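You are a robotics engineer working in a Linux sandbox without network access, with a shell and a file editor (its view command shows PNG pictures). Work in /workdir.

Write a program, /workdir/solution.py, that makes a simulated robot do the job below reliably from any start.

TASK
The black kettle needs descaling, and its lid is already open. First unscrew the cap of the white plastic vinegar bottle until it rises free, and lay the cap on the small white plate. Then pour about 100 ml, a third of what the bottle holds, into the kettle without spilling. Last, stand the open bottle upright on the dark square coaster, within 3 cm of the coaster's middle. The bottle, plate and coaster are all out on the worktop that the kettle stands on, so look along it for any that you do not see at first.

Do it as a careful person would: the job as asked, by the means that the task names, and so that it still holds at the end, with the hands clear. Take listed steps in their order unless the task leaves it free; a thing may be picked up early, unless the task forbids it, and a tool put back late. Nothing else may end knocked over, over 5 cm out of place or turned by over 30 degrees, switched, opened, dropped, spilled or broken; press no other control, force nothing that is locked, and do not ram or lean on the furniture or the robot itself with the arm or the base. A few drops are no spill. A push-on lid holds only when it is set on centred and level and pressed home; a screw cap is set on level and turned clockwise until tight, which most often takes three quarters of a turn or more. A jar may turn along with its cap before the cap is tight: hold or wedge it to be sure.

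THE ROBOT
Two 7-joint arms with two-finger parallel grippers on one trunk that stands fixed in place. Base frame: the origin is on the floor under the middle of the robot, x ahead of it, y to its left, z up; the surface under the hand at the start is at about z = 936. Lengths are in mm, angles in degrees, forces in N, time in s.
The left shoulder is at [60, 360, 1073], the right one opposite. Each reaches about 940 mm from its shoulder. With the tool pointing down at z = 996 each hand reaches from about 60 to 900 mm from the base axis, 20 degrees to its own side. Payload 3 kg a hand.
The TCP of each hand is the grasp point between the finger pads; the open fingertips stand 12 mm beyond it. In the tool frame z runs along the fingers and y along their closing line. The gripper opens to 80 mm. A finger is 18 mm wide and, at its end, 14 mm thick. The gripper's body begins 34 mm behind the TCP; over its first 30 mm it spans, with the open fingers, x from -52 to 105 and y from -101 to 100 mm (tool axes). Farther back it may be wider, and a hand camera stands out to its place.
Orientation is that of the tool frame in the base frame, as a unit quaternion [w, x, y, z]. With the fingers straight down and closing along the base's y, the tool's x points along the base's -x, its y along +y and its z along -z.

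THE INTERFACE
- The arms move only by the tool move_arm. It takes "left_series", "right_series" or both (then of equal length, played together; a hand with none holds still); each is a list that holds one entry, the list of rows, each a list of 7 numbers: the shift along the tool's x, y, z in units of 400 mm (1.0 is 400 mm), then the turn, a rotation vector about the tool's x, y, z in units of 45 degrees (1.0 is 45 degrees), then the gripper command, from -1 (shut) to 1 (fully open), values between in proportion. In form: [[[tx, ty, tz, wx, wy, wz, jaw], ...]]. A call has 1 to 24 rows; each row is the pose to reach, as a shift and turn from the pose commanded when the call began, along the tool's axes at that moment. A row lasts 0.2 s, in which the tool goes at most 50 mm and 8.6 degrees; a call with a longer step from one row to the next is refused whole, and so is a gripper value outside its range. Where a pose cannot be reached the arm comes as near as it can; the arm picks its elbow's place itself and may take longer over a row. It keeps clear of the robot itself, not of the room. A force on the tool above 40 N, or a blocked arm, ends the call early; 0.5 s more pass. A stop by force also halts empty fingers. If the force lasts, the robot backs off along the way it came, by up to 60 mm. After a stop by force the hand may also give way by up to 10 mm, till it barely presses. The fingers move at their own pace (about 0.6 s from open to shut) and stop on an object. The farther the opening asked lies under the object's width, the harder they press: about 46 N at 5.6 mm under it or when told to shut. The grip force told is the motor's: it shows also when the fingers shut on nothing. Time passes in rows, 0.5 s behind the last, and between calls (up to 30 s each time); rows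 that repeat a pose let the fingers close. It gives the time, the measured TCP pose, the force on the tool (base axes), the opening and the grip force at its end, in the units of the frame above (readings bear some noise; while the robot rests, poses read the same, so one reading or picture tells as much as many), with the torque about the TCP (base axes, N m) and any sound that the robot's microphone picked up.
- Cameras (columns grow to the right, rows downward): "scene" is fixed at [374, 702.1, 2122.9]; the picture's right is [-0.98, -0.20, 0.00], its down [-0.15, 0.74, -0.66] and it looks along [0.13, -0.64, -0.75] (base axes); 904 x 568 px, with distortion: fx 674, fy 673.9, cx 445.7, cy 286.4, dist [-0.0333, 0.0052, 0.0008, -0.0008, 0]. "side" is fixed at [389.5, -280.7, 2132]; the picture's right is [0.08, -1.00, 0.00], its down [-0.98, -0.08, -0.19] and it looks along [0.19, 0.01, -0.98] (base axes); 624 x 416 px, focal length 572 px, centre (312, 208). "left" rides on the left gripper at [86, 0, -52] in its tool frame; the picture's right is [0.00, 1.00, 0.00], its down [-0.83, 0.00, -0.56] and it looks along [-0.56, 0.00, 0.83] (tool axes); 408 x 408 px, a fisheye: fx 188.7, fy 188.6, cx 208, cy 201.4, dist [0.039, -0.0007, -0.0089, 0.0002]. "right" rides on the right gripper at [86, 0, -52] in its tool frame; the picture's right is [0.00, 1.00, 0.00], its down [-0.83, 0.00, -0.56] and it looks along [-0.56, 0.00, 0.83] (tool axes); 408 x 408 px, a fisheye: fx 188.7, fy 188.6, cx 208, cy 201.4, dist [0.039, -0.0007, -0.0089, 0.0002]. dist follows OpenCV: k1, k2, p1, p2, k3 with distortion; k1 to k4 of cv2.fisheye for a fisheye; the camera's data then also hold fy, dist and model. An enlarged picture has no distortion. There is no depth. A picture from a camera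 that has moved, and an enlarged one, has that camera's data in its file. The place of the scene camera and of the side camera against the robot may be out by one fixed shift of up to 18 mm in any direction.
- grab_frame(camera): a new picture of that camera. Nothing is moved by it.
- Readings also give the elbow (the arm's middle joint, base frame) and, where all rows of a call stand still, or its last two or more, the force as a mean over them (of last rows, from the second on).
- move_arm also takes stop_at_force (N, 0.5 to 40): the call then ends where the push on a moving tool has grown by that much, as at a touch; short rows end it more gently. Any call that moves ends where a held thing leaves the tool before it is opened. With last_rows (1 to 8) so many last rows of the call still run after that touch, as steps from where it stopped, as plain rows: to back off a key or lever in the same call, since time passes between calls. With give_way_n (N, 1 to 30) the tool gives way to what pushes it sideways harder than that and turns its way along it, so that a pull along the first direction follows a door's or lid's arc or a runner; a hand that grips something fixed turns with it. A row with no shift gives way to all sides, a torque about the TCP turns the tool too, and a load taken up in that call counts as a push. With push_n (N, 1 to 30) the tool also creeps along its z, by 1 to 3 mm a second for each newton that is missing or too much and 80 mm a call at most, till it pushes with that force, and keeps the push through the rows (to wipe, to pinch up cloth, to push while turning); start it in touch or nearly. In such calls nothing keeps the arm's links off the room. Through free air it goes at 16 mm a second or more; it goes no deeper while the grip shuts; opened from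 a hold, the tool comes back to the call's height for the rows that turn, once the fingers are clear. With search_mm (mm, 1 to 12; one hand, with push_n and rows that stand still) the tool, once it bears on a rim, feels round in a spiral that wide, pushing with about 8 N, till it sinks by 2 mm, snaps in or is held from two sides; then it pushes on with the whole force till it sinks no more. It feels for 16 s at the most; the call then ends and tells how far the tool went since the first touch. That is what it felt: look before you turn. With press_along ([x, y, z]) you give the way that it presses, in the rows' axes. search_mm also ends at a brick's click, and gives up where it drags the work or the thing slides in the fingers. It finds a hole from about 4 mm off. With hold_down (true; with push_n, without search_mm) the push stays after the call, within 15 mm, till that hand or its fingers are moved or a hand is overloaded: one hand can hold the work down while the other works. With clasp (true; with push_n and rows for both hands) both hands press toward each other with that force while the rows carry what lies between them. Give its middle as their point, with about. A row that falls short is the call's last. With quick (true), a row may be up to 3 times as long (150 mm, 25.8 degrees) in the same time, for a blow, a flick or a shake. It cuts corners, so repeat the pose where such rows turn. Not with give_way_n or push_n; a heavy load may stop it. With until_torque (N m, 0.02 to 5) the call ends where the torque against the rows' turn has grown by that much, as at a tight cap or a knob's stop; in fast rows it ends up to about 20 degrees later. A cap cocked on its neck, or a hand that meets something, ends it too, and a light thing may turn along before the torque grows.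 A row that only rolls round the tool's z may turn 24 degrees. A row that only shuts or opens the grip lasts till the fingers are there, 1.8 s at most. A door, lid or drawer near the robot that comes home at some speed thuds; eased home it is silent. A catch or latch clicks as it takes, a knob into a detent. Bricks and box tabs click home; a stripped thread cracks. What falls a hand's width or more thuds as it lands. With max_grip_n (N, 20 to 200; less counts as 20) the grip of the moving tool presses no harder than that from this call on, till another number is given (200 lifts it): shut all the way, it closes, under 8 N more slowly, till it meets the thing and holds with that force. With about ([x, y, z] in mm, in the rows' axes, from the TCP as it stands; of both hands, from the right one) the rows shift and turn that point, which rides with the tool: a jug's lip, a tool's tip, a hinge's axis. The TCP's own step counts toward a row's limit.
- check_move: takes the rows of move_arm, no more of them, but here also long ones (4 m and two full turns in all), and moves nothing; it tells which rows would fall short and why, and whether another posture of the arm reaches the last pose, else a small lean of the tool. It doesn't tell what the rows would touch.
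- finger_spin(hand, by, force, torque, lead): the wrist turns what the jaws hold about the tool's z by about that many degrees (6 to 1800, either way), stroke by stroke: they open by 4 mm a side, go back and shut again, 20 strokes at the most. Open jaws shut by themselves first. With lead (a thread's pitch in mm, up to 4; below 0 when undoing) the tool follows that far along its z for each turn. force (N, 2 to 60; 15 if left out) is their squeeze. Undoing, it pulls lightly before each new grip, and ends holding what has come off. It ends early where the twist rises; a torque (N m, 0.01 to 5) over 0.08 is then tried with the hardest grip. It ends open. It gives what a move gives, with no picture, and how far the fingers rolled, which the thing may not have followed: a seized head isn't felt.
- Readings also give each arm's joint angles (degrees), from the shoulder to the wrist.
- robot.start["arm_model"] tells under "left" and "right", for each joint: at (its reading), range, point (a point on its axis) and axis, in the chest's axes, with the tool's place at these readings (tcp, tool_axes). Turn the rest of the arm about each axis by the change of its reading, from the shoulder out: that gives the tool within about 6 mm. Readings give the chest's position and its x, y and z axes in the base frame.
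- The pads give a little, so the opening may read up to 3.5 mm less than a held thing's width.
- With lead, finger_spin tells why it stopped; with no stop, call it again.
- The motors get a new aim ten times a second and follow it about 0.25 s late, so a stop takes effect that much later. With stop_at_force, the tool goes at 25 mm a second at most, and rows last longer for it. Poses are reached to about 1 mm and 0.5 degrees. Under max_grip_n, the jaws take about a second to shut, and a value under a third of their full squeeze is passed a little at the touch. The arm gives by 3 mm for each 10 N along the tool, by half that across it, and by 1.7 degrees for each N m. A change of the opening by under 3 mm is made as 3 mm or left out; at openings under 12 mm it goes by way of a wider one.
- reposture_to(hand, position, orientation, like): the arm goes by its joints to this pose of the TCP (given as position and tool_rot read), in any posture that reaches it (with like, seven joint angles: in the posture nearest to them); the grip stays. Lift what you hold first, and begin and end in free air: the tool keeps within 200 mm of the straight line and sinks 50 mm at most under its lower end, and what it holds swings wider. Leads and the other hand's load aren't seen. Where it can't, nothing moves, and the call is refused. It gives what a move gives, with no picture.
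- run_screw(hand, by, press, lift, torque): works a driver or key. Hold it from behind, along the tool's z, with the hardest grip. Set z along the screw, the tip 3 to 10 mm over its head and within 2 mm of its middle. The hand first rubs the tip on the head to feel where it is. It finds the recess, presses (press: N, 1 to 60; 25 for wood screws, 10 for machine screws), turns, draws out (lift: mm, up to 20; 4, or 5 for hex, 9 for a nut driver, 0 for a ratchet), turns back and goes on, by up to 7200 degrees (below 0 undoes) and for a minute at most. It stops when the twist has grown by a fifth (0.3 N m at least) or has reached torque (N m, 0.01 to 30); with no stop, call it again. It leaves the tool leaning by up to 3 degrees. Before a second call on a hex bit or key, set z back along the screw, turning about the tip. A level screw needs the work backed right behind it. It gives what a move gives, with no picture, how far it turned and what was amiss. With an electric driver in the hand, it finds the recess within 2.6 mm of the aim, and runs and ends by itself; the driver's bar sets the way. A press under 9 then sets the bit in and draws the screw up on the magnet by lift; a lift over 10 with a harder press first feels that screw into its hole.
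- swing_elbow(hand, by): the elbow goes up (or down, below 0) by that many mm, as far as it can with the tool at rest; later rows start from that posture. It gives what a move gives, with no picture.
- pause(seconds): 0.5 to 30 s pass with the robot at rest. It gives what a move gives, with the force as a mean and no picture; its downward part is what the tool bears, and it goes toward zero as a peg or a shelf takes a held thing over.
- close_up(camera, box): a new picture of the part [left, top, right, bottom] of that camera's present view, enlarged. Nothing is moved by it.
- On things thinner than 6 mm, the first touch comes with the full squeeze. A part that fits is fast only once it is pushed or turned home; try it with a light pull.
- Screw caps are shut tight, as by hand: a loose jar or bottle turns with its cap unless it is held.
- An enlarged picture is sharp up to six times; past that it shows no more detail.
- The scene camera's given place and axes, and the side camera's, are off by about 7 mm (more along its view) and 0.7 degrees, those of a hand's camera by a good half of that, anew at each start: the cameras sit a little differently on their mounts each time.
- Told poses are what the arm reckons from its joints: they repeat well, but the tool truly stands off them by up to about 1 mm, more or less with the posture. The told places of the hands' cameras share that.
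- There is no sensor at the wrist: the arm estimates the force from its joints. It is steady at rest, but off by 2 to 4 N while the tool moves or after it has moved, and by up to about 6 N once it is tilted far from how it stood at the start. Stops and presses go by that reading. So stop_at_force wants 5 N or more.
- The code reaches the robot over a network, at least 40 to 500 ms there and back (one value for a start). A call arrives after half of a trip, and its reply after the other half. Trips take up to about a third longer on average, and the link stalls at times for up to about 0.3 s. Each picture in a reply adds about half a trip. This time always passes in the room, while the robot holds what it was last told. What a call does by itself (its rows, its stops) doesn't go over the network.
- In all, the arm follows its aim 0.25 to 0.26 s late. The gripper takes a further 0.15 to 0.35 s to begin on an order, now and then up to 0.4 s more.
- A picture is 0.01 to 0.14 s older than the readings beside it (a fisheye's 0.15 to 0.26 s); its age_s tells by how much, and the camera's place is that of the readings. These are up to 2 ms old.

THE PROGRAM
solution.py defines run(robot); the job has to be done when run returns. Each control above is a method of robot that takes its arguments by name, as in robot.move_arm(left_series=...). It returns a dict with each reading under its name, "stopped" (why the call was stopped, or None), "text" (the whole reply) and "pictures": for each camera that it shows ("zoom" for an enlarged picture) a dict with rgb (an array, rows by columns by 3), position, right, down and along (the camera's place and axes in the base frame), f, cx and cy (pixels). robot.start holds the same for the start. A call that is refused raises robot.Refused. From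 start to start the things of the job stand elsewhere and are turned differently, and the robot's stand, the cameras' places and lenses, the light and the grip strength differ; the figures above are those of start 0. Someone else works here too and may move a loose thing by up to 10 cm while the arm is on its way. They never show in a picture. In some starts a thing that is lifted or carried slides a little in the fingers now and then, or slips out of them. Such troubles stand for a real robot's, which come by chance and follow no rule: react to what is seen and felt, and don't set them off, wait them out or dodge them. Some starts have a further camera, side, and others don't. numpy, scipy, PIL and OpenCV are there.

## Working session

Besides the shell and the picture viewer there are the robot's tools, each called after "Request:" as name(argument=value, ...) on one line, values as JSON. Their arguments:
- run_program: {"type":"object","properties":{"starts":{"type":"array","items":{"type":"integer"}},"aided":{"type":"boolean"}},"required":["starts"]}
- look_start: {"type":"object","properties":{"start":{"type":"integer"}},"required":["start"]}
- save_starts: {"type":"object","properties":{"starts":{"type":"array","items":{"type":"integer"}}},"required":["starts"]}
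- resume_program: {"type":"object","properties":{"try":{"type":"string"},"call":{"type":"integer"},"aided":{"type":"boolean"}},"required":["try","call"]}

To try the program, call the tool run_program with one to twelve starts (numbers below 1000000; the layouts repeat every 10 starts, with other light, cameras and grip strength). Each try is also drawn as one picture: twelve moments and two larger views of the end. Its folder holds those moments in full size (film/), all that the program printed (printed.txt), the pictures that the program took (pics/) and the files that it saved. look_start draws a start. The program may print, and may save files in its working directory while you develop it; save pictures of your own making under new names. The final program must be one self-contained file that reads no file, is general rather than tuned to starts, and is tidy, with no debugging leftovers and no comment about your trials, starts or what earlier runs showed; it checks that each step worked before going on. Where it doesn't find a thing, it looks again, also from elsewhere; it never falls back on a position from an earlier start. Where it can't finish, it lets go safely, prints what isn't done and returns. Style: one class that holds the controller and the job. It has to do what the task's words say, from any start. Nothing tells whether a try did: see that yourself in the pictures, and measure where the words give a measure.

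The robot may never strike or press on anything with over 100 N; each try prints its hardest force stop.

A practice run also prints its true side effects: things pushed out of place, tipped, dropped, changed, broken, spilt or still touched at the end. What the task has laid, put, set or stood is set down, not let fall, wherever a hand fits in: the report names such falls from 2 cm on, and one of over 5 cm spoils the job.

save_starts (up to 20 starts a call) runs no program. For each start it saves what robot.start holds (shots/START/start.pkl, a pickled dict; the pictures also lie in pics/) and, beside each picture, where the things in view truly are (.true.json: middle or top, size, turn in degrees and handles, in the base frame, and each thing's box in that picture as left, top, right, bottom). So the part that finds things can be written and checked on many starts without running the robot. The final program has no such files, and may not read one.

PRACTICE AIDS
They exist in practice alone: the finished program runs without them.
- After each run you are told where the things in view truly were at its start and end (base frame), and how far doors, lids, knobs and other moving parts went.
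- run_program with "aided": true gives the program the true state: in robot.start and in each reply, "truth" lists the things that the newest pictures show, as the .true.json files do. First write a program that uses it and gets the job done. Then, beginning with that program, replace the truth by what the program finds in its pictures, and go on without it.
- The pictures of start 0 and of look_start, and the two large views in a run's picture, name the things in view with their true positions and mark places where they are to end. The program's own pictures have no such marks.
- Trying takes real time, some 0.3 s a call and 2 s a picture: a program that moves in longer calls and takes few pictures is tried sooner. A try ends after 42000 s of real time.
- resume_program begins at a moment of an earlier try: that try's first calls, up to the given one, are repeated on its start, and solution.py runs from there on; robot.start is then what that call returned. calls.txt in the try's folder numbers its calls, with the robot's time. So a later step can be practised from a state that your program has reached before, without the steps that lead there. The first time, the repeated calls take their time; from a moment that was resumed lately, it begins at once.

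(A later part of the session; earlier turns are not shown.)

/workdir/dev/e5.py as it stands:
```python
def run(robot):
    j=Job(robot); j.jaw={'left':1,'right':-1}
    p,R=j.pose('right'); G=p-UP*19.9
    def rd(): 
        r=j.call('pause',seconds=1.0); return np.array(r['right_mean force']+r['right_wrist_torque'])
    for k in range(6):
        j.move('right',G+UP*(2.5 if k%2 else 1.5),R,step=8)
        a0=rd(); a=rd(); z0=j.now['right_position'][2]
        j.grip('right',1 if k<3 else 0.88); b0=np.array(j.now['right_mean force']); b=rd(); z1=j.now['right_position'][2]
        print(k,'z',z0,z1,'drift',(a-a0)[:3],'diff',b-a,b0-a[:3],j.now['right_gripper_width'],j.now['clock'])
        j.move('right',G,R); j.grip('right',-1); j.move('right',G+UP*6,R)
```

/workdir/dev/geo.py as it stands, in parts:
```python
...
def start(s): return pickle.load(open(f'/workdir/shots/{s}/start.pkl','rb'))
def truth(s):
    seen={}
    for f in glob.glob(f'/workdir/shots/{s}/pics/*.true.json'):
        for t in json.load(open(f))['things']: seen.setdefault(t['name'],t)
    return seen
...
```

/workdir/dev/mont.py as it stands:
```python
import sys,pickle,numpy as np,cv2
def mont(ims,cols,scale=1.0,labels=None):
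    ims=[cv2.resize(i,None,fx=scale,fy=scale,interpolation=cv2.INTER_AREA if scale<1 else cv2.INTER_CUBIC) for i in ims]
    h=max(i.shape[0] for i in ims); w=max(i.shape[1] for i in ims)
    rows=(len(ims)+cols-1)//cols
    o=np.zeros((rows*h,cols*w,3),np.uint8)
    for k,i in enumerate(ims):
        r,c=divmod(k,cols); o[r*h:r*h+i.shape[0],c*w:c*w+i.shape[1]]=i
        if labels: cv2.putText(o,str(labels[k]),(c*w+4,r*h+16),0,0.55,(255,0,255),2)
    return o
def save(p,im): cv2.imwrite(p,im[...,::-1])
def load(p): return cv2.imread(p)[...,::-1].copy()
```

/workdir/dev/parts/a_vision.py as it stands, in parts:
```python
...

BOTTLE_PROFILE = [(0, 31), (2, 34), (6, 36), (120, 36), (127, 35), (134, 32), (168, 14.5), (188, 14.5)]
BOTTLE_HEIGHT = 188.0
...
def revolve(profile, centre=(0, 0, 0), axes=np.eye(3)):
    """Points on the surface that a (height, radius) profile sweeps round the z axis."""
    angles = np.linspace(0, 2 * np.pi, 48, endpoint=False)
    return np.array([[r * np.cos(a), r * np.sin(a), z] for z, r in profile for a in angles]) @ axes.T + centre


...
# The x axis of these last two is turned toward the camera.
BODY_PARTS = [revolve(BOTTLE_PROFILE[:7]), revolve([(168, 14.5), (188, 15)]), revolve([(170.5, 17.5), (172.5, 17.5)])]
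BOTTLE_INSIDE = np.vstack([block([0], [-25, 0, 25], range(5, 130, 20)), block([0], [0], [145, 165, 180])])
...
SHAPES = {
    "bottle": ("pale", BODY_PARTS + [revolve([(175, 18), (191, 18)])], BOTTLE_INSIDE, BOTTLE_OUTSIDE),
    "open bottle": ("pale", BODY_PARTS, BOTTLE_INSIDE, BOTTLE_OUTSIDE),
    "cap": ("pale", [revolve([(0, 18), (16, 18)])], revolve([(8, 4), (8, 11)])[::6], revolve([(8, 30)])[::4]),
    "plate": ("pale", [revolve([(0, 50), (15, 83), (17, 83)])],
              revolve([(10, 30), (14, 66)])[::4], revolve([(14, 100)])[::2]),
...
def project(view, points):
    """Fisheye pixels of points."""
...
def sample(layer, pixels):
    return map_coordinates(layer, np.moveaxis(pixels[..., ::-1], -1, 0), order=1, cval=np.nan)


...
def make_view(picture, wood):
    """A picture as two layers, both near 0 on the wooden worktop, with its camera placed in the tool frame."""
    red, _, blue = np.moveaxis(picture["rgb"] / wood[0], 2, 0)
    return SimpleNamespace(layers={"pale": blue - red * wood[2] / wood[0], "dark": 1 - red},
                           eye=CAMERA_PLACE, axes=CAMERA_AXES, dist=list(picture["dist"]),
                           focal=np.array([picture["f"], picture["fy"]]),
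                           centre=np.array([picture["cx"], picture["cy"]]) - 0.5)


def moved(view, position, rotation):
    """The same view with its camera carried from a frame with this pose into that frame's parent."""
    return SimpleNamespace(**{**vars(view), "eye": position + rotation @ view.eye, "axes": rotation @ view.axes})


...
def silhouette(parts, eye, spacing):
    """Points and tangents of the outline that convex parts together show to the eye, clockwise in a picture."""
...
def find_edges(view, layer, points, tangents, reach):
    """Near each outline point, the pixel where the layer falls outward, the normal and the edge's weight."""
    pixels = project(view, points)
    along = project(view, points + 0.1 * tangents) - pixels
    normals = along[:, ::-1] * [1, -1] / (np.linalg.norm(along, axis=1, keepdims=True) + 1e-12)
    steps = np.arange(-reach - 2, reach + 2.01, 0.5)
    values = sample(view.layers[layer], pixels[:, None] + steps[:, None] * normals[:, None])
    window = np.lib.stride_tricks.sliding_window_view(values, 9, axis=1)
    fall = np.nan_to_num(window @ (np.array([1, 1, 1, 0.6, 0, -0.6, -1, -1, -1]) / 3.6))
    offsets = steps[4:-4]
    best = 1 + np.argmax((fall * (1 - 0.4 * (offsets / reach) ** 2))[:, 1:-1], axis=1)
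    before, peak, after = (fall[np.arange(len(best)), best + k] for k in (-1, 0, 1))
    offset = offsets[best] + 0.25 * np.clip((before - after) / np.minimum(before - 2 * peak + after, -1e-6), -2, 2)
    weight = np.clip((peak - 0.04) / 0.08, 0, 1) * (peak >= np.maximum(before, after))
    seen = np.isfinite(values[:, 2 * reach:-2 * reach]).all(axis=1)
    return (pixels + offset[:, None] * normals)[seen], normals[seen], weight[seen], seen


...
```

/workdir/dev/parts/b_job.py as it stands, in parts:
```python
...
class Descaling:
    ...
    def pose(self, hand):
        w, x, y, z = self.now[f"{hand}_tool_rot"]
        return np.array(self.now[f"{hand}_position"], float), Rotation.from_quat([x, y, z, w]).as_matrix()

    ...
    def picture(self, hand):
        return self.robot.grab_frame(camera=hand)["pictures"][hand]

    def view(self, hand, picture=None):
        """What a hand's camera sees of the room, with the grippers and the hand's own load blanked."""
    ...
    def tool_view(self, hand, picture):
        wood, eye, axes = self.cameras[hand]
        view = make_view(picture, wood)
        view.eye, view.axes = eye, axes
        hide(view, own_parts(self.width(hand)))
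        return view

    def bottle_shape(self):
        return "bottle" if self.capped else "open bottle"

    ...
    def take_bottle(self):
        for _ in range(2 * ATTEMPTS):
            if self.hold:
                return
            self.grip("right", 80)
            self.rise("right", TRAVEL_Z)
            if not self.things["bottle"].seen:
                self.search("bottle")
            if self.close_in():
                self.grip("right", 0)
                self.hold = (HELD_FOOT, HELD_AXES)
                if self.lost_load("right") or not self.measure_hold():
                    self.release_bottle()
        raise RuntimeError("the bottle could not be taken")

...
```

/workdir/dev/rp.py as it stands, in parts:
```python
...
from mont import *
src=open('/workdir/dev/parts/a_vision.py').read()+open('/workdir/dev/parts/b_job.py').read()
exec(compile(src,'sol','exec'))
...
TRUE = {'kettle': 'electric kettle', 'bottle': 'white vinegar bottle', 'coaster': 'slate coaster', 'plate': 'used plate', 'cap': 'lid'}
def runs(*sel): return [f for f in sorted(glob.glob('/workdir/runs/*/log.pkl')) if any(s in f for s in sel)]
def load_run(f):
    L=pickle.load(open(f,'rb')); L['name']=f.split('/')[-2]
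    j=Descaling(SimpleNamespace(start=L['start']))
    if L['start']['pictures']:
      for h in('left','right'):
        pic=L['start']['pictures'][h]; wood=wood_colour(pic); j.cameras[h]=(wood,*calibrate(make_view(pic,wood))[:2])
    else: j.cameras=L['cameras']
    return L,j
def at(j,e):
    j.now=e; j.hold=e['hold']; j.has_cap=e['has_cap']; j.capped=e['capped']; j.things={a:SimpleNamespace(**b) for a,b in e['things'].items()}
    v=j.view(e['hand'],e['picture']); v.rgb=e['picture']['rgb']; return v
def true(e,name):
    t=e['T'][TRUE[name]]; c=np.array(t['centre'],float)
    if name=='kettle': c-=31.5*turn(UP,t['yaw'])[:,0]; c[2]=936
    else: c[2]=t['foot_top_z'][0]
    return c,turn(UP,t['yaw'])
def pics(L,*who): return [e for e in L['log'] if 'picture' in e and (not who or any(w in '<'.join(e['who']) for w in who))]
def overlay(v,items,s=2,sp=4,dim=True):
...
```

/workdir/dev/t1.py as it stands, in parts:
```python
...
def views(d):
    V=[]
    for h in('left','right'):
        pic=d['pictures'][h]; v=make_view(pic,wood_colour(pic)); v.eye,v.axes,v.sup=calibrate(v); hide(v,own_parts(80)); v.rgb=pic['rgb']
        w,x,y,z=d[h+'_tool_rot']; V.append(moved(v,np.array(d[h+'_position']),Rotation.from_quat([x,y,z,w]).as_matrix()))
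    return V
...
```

View /workdir/view/a.png

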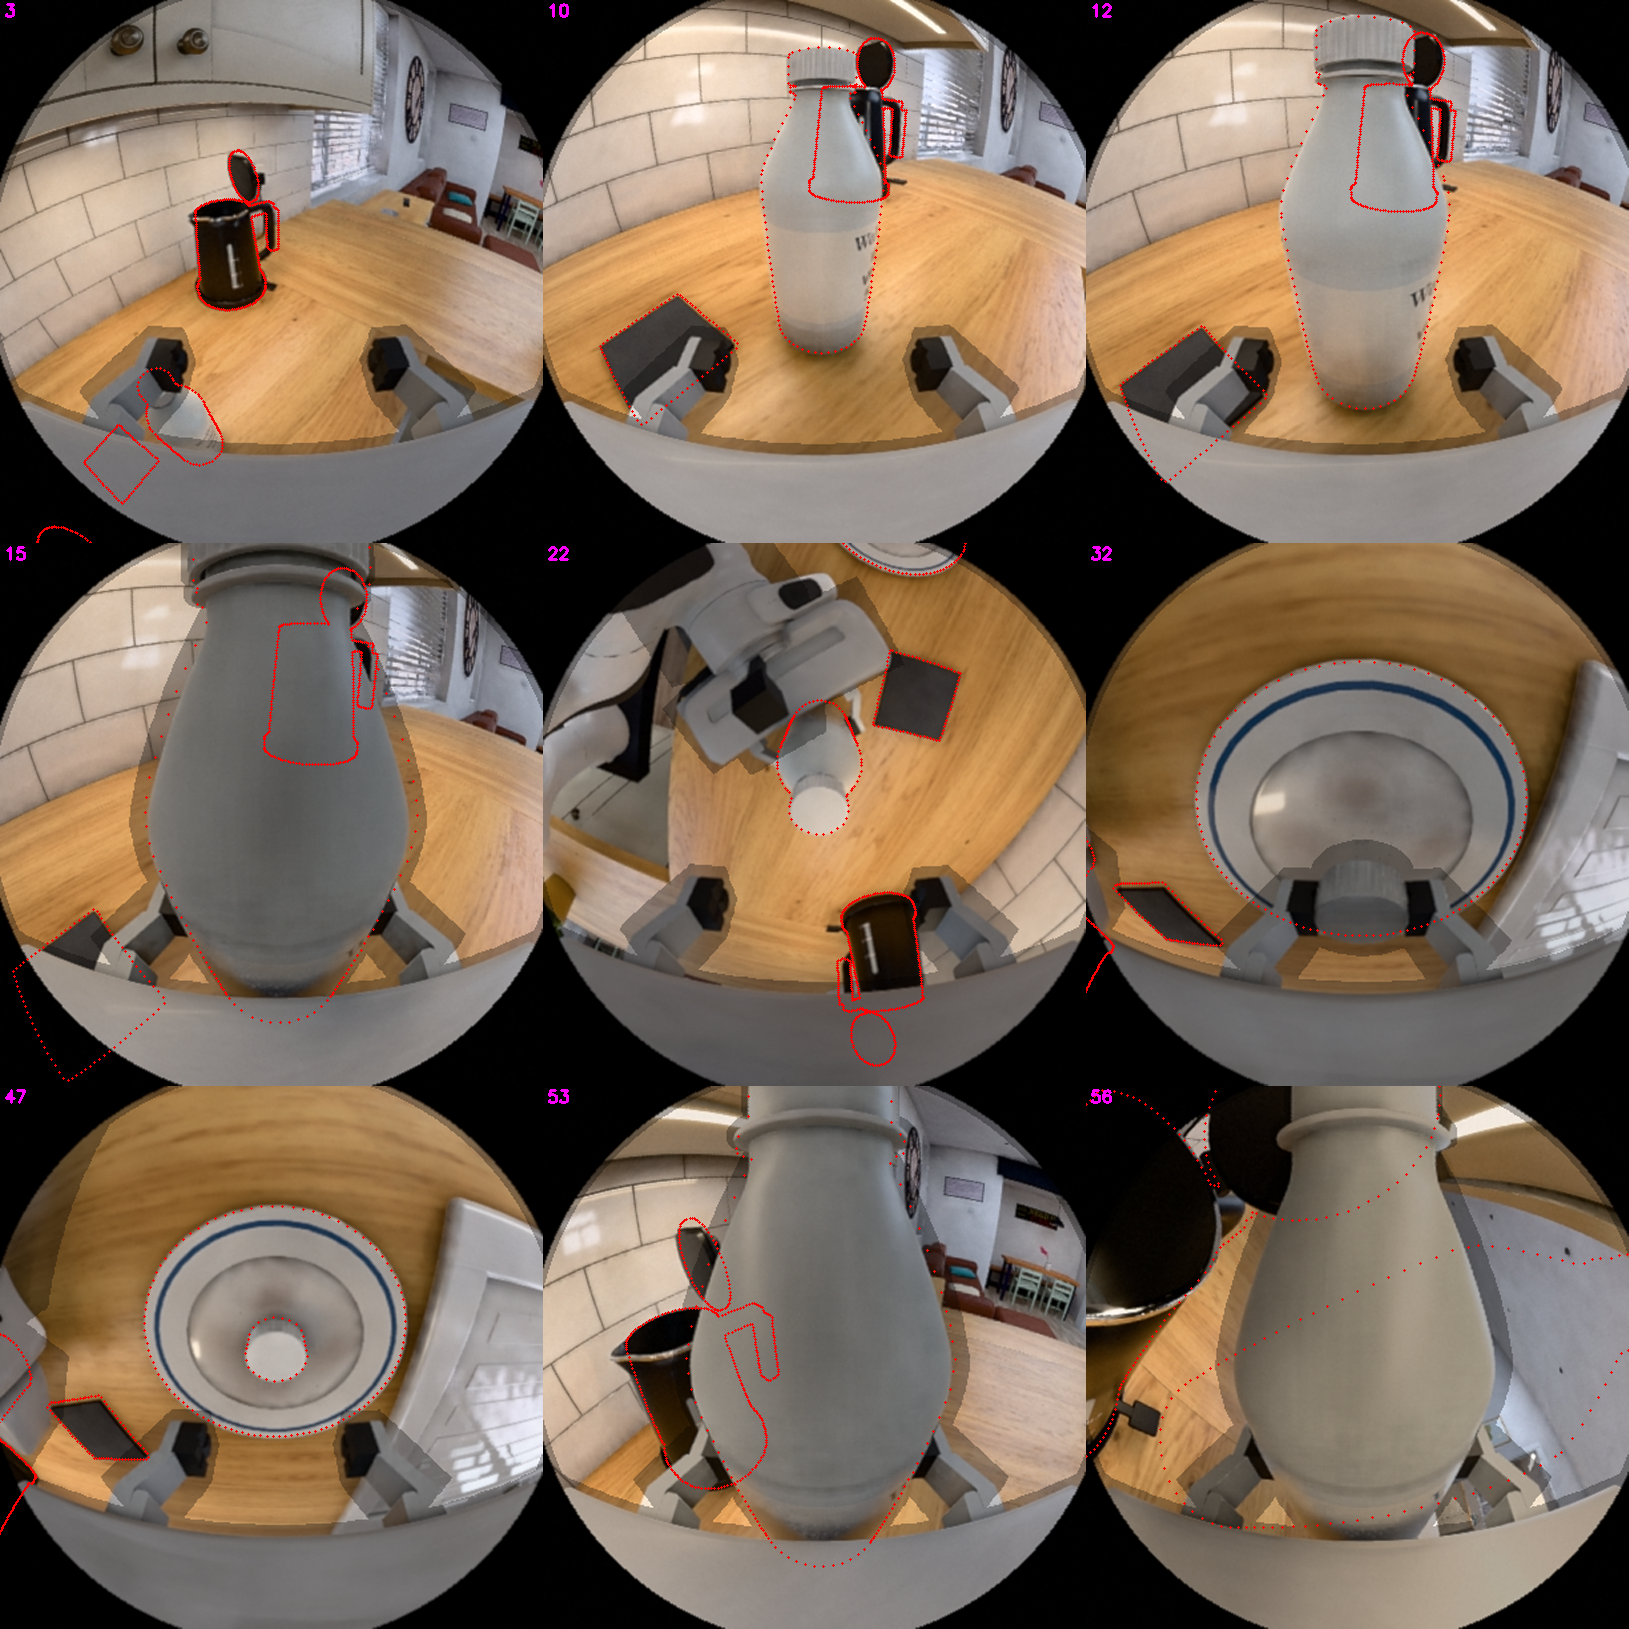

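```bash
cd /workdir; python3 - <<'E'
p='dev/parts/a_vision.py'; s=open(p).read()
s=s.replace('''    red, _, blue = np.moveaxis(picture["rgb"] / wood[0], 2, 0)
    return SimpleNamespace(layers={"pale": blue - red * wood[2] / wood[0], "dark": 1 - red},''','''    red, green, blue = np.moveaxis(picture["rgb"] / wood[0], 2, 0)
    return SimpleNamespace(layers={"pale": blue - red * wood[2] / wood[0], "dark": 1 - red, "green": green},''')
s=s.replace('''    values = sample(view.layers[layer], pixels[:, None] + steps[:, None] * normals[:, None])
    window = np.lib.stride_tricks.sliding_window_view(values, 9, axis=1)
    fall = np.nan_to_num(window @ (np.array([1, 1, 1, 0.6, 0, -0.6, -1, -1, -1]) / 3.6))
''','''    across = pixels[:, None] + steps[:, None] * normals[:, None]
    falls = {name: np.lib.stride_tricks.sliding_window_view(sample(values, across), 9, axis=1) @ EDGE_KERNEL
             for name, values in view.layers.items()}
    seen = np.isfinite(falls["pale"][:, 2 * reach])
    fall = np.nan_to_num(falls[layer] if layer else np.hypot(1.5 * falls["pale"], falls["dark"]))
''')
s=s.replace('''    seen = np.isfinite(values[:, 2 * reach:-2 * reach]).all(axis=1)
''','')
s=s.replace(', "green": green}','}').replace("red, green, blue = np","red, _, blue = np")
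s=s.replace('BOTTLE_PROFILE = ','EDGE_KERNEL = np.array([1, 1, 1, 0.6, 0, -0.6, -1, -1, -1]) / 3.6\n\nBOTTLE_PROFILE = ',1)
open(p,'w').write(s)
E
cat > dev/t5.py <<'E'
from rp import *
import matplotlib; matplotlib.use('Agg'); import matplotlib.pyplot as plt
fig,ax=plt.subplots(3,1,figsize=(16,13))
for f in runs('009'):
  L,j=load_run(f)
  for e in pics(L,'measure_hold','close_in'):
    if e['right_position'][2]>1050 and not e['hold']: continue
    j.now=e; v=j.tool_view('right',e['picture']); v=moved(v,*j.pose('right')); j.capped=e['capped']
    if e['T'][TRUE['bottle']]['tilt']>3: continue
    p,R=true(e,'bottle'); parts=SHAPES[j.bottle_shape()][1]
    P,T=silhouette([q+p for q in parts],v.eye,1.0)
    ed,n,w,seen=find_edges(v,None,P,T,10 if e['hold'] else 5); P=P[seen]
    rad=(P-p)*[1,1,0]; r=np.linalg.norm(rad,axis=1); u=project(v,P); g=((project(v,P+rad/r[:,None]*.1)-u)*n).sum(1)/.1
    dr=((ed-u)*n).sum(1)/g; ok=(w>.5)&(g>.5)
    side=np.sign(u[:,0]-project(v,p+[0,0,100])[0])
    Z=P[:,2]-p[2]; zz=np.arange(0,192,1.); o=[]
    for z in zz:
        a=[ (r+dr)[ok&(side==s)&(abs(Z-z)<.8)] for s in(1,-1)]
        o.append(np.mean([np.median(b) for b in a]) if all(len(b) for b in a) else np.nan)
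    k=0 if e['hold'] else 1
    ax[k].plot(zz,o,'.',ms=3)
    if e['hold']: ax[2].plot(zz,o,'.',ms=4)
for a in ax: a.plot(*np.array(BOTTLE_PROFILE).T,'k-',lw=.5); a.grid(); a.set_ylim(10,40)
ax[2].set_xlim(105,190); ax[2].set_xticks(range(106,190,4)); ax[2].set_yticks(range(10,40,2))
plt.tight_layout(); plt.savefig('/workdir/view/a.png')
E
cd dev; python3 t5.py
```

```text
Traceback (most recent call last):
  File "/workdir/dev/t5.py", line 2, in <module>
    import matplotlib; matplotlib.use('Agg'); import matplotlib.pyplot as plt
    ^^^^^^^^^^^^^^^^^
ModuleNotFoundError: No module named 'matplotlib'
```

View /workdir/view/a.png

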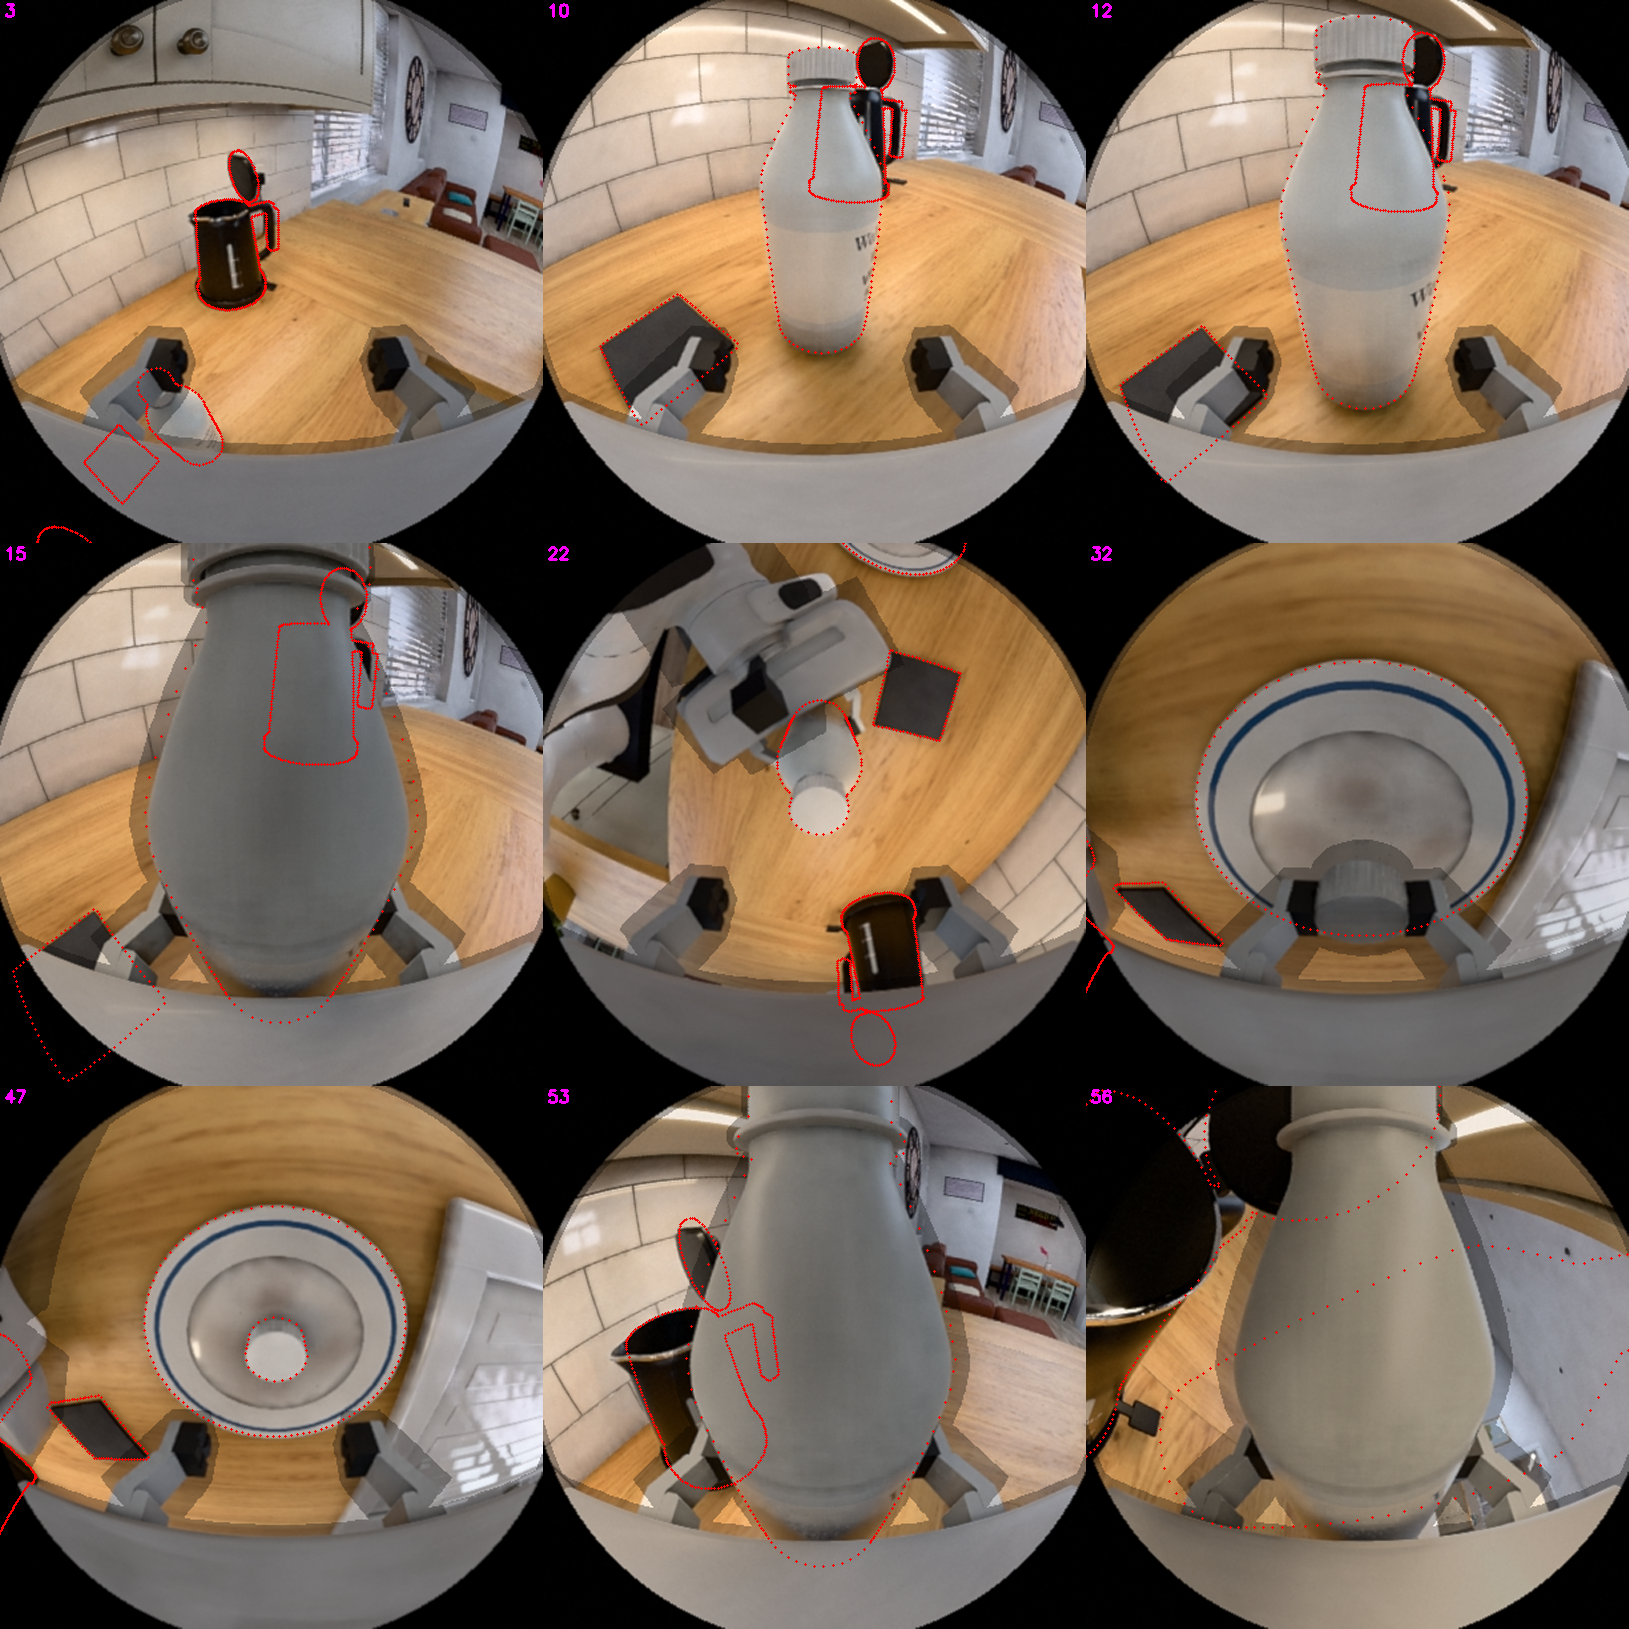

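```bash
cd /workdir/dev; python3 - <<'E'
s=open('t5.py').read()
s=s.replace("import matplotlib; matplotlib.use('Agg'); import matplotlib.pyplot as plt\nfig,ax=plt.subplots(3,1,figsize=(16,13))","import warnings; warnings.simplefilter('ignore'); O={0:[],1:[]}")
s=s[:s.index("    ax[k].plot")]+"""    O[k].append(o)
for z in list(range(2,110,12))+list(range(110,192,2)):
    print(z,'%.1f'%np.interp(z,*np.array(BOTTLE_PROFILE).T),*['%.1f (%d)'%(np.nanmedian(np.array(O[k])[:,z]),np.isfinite(np.array(O[k])[:,z]).sum()) for k in (0,1)],end=' | ' if z%4 else '\\n')
"""
open('t5.py','w').write(s)
E
python3 t5.py
```

```text
2 34.0 nan (0) 35.1 (2) | 14 36.0 nan (0) 36.3 (3) | 26 36.0 nan (0) 36.5 (3) | 38 36.0 36.3 (4) 36.4 (4) | 50 36.0 36.2 (6) 36.6 (2) | 62 36.0 36.0 (10) 36.3 (3) | 74 36.0 nan (0) 36.4 (2) | 86 36.0 nan (0) 36.5 (3) | 98 36.0 nan (0) 36.6 (3) | 110 36.0 nan (0) 36.4 (3) | 112 36.0 nan (0) 36.4 (4)
114 36.0 36.0 (1) 36.4 (3) | 116 36.0 35.9 (5) 36.3 (3)
118 36.0 35.8 (10) 36.2 (3) | 120 36.0 35.5 (10) 35.9 (3)
122 35.7 35.2 (9) 35.6 (4) | 124 35.4 34.7 (10) 35.0 (3)
126 35.1 34.2 (8) 34.5 (4) | 128 34.6 32.9 (10) 33.3 (4)
130 33.7 32.2 (8) 32.1 (3) | 132 32.9 30.7 (6) 31.7 (3)
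134 32.0 29.9 (9) 31.2 (2) | 136 31.0 28.9 (4) 29.6 (1)
138 29.9 28.1 (8) 29.2 (2) | 140 28.9 27.2 (9) 27.4 (3)
142 27.9 25.9 (8) 26.7 (3) | 144 26.9 25.1 (9) 26.6 (2)
146 25.8 24.3 (8) 25.9 (3) | 148 24.8 23.2 (7) 22.9 (2)
150 23.8 22.6 (9) 22.4 (2) | 152 22.7 21.4 (8) 21.9 (2)
154 21.7 21.2 (8) 20.7 (3) | 156 20.7 19.4 (7) 18.1 (2)
158 19.6 18.7 (8) 17.9 (2) | 160 18.6 17.9 (8) 16.6 (1)
162 17.6 16.3 (8) 15.6 (2) | 164 16.6 15.3 (8) 15.1 (3)
166 15.5 14.9 (10) 15.8 (4) | 168 14.5 15.0 (8) 15.1 (4)
170 14.5 17.5 (10) 18.1 (4) | 172 14.5 17.2 (10) 17.3 (4)
174 14.5 nan (0) nan (0) | 176 14.5 15.6 (9) 18.0 (3)
178 14.5 15.6 (9) 18.2 (4) | 180 14.5 15.3 (10) 18.2 (4)
182 14.5 15.1 (9) 18.2 (4) | 184 14.5 15.1 (8) 18.2 (4)
186 14.5 nan (0) 18.2 (4) | 188 14.5 nan (0) 18.2 (4)
190 14.5 nan (0) 17.6 (3) | 
```

```bash
cd /workdir/dev; python3 - <<'E'
p='parts/a_vision.py'; s=open(p).read()
s=s.replace("[(0, 31), (2, 34), (6, 36), (120, 36), (127, 35), (134, 32), (168, 14.5), (188, 14.5)]","[(0, 31), (2, 34.5), (6, 36), (116, 36), (120, 35.6), (124, 34.7), (128, 33), (164, 15)]")
s=s.replace("revolve(BOTTLE_PROFILE[:7]), revolve([(168, 14.5), (188, 15)]), revolve([(170.5, 17.5), (172.5, 17.5)])","revolve(BOTTLE_PROFILE), revolve([(164, 15), (188, 15.2)]), revolve([(170, 17.5), (172.5, 17.5)])")
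open(p,'w').write(s)
E
cat > t6.py <<'E'
from rp import *
import geo
from t1 import views
ims=[]
def crop(v,it,s=5,half=55):
    c=project(v,it[0][1]+[0,0,160]).astype(int); im=overlay(v,it,s,6,False); im=np.pad(im,((half*s,)*2,(half*s,)*2,(0,0)))
    return cv2.resize(im[c[1]*s:(c[1]+2*half)*s,c[0]*s:(c[0]+2*half)*s],(540,540))
for f in runs('009'):
  L,j=load_run(f)
  for e in pics(L,'survey','view<stays<pour'):
    v=at(j,e); ims.append(crop(v,[('kettle',*true(e,'kettle'))],*( (5,70) if not e['hold'] else (3,110))))
for s in (0,17):
    d=geo.start(s); v=views(d)[1]; t=geo.truth(s)
    ims.append(crop(v,[('kettle',*true(dict(T=t),'kettle'))],5,70))
save('/workdir/view/a.png',mont(ims,3,1))
E
python3 t6.py
```

```text
(no output)
```

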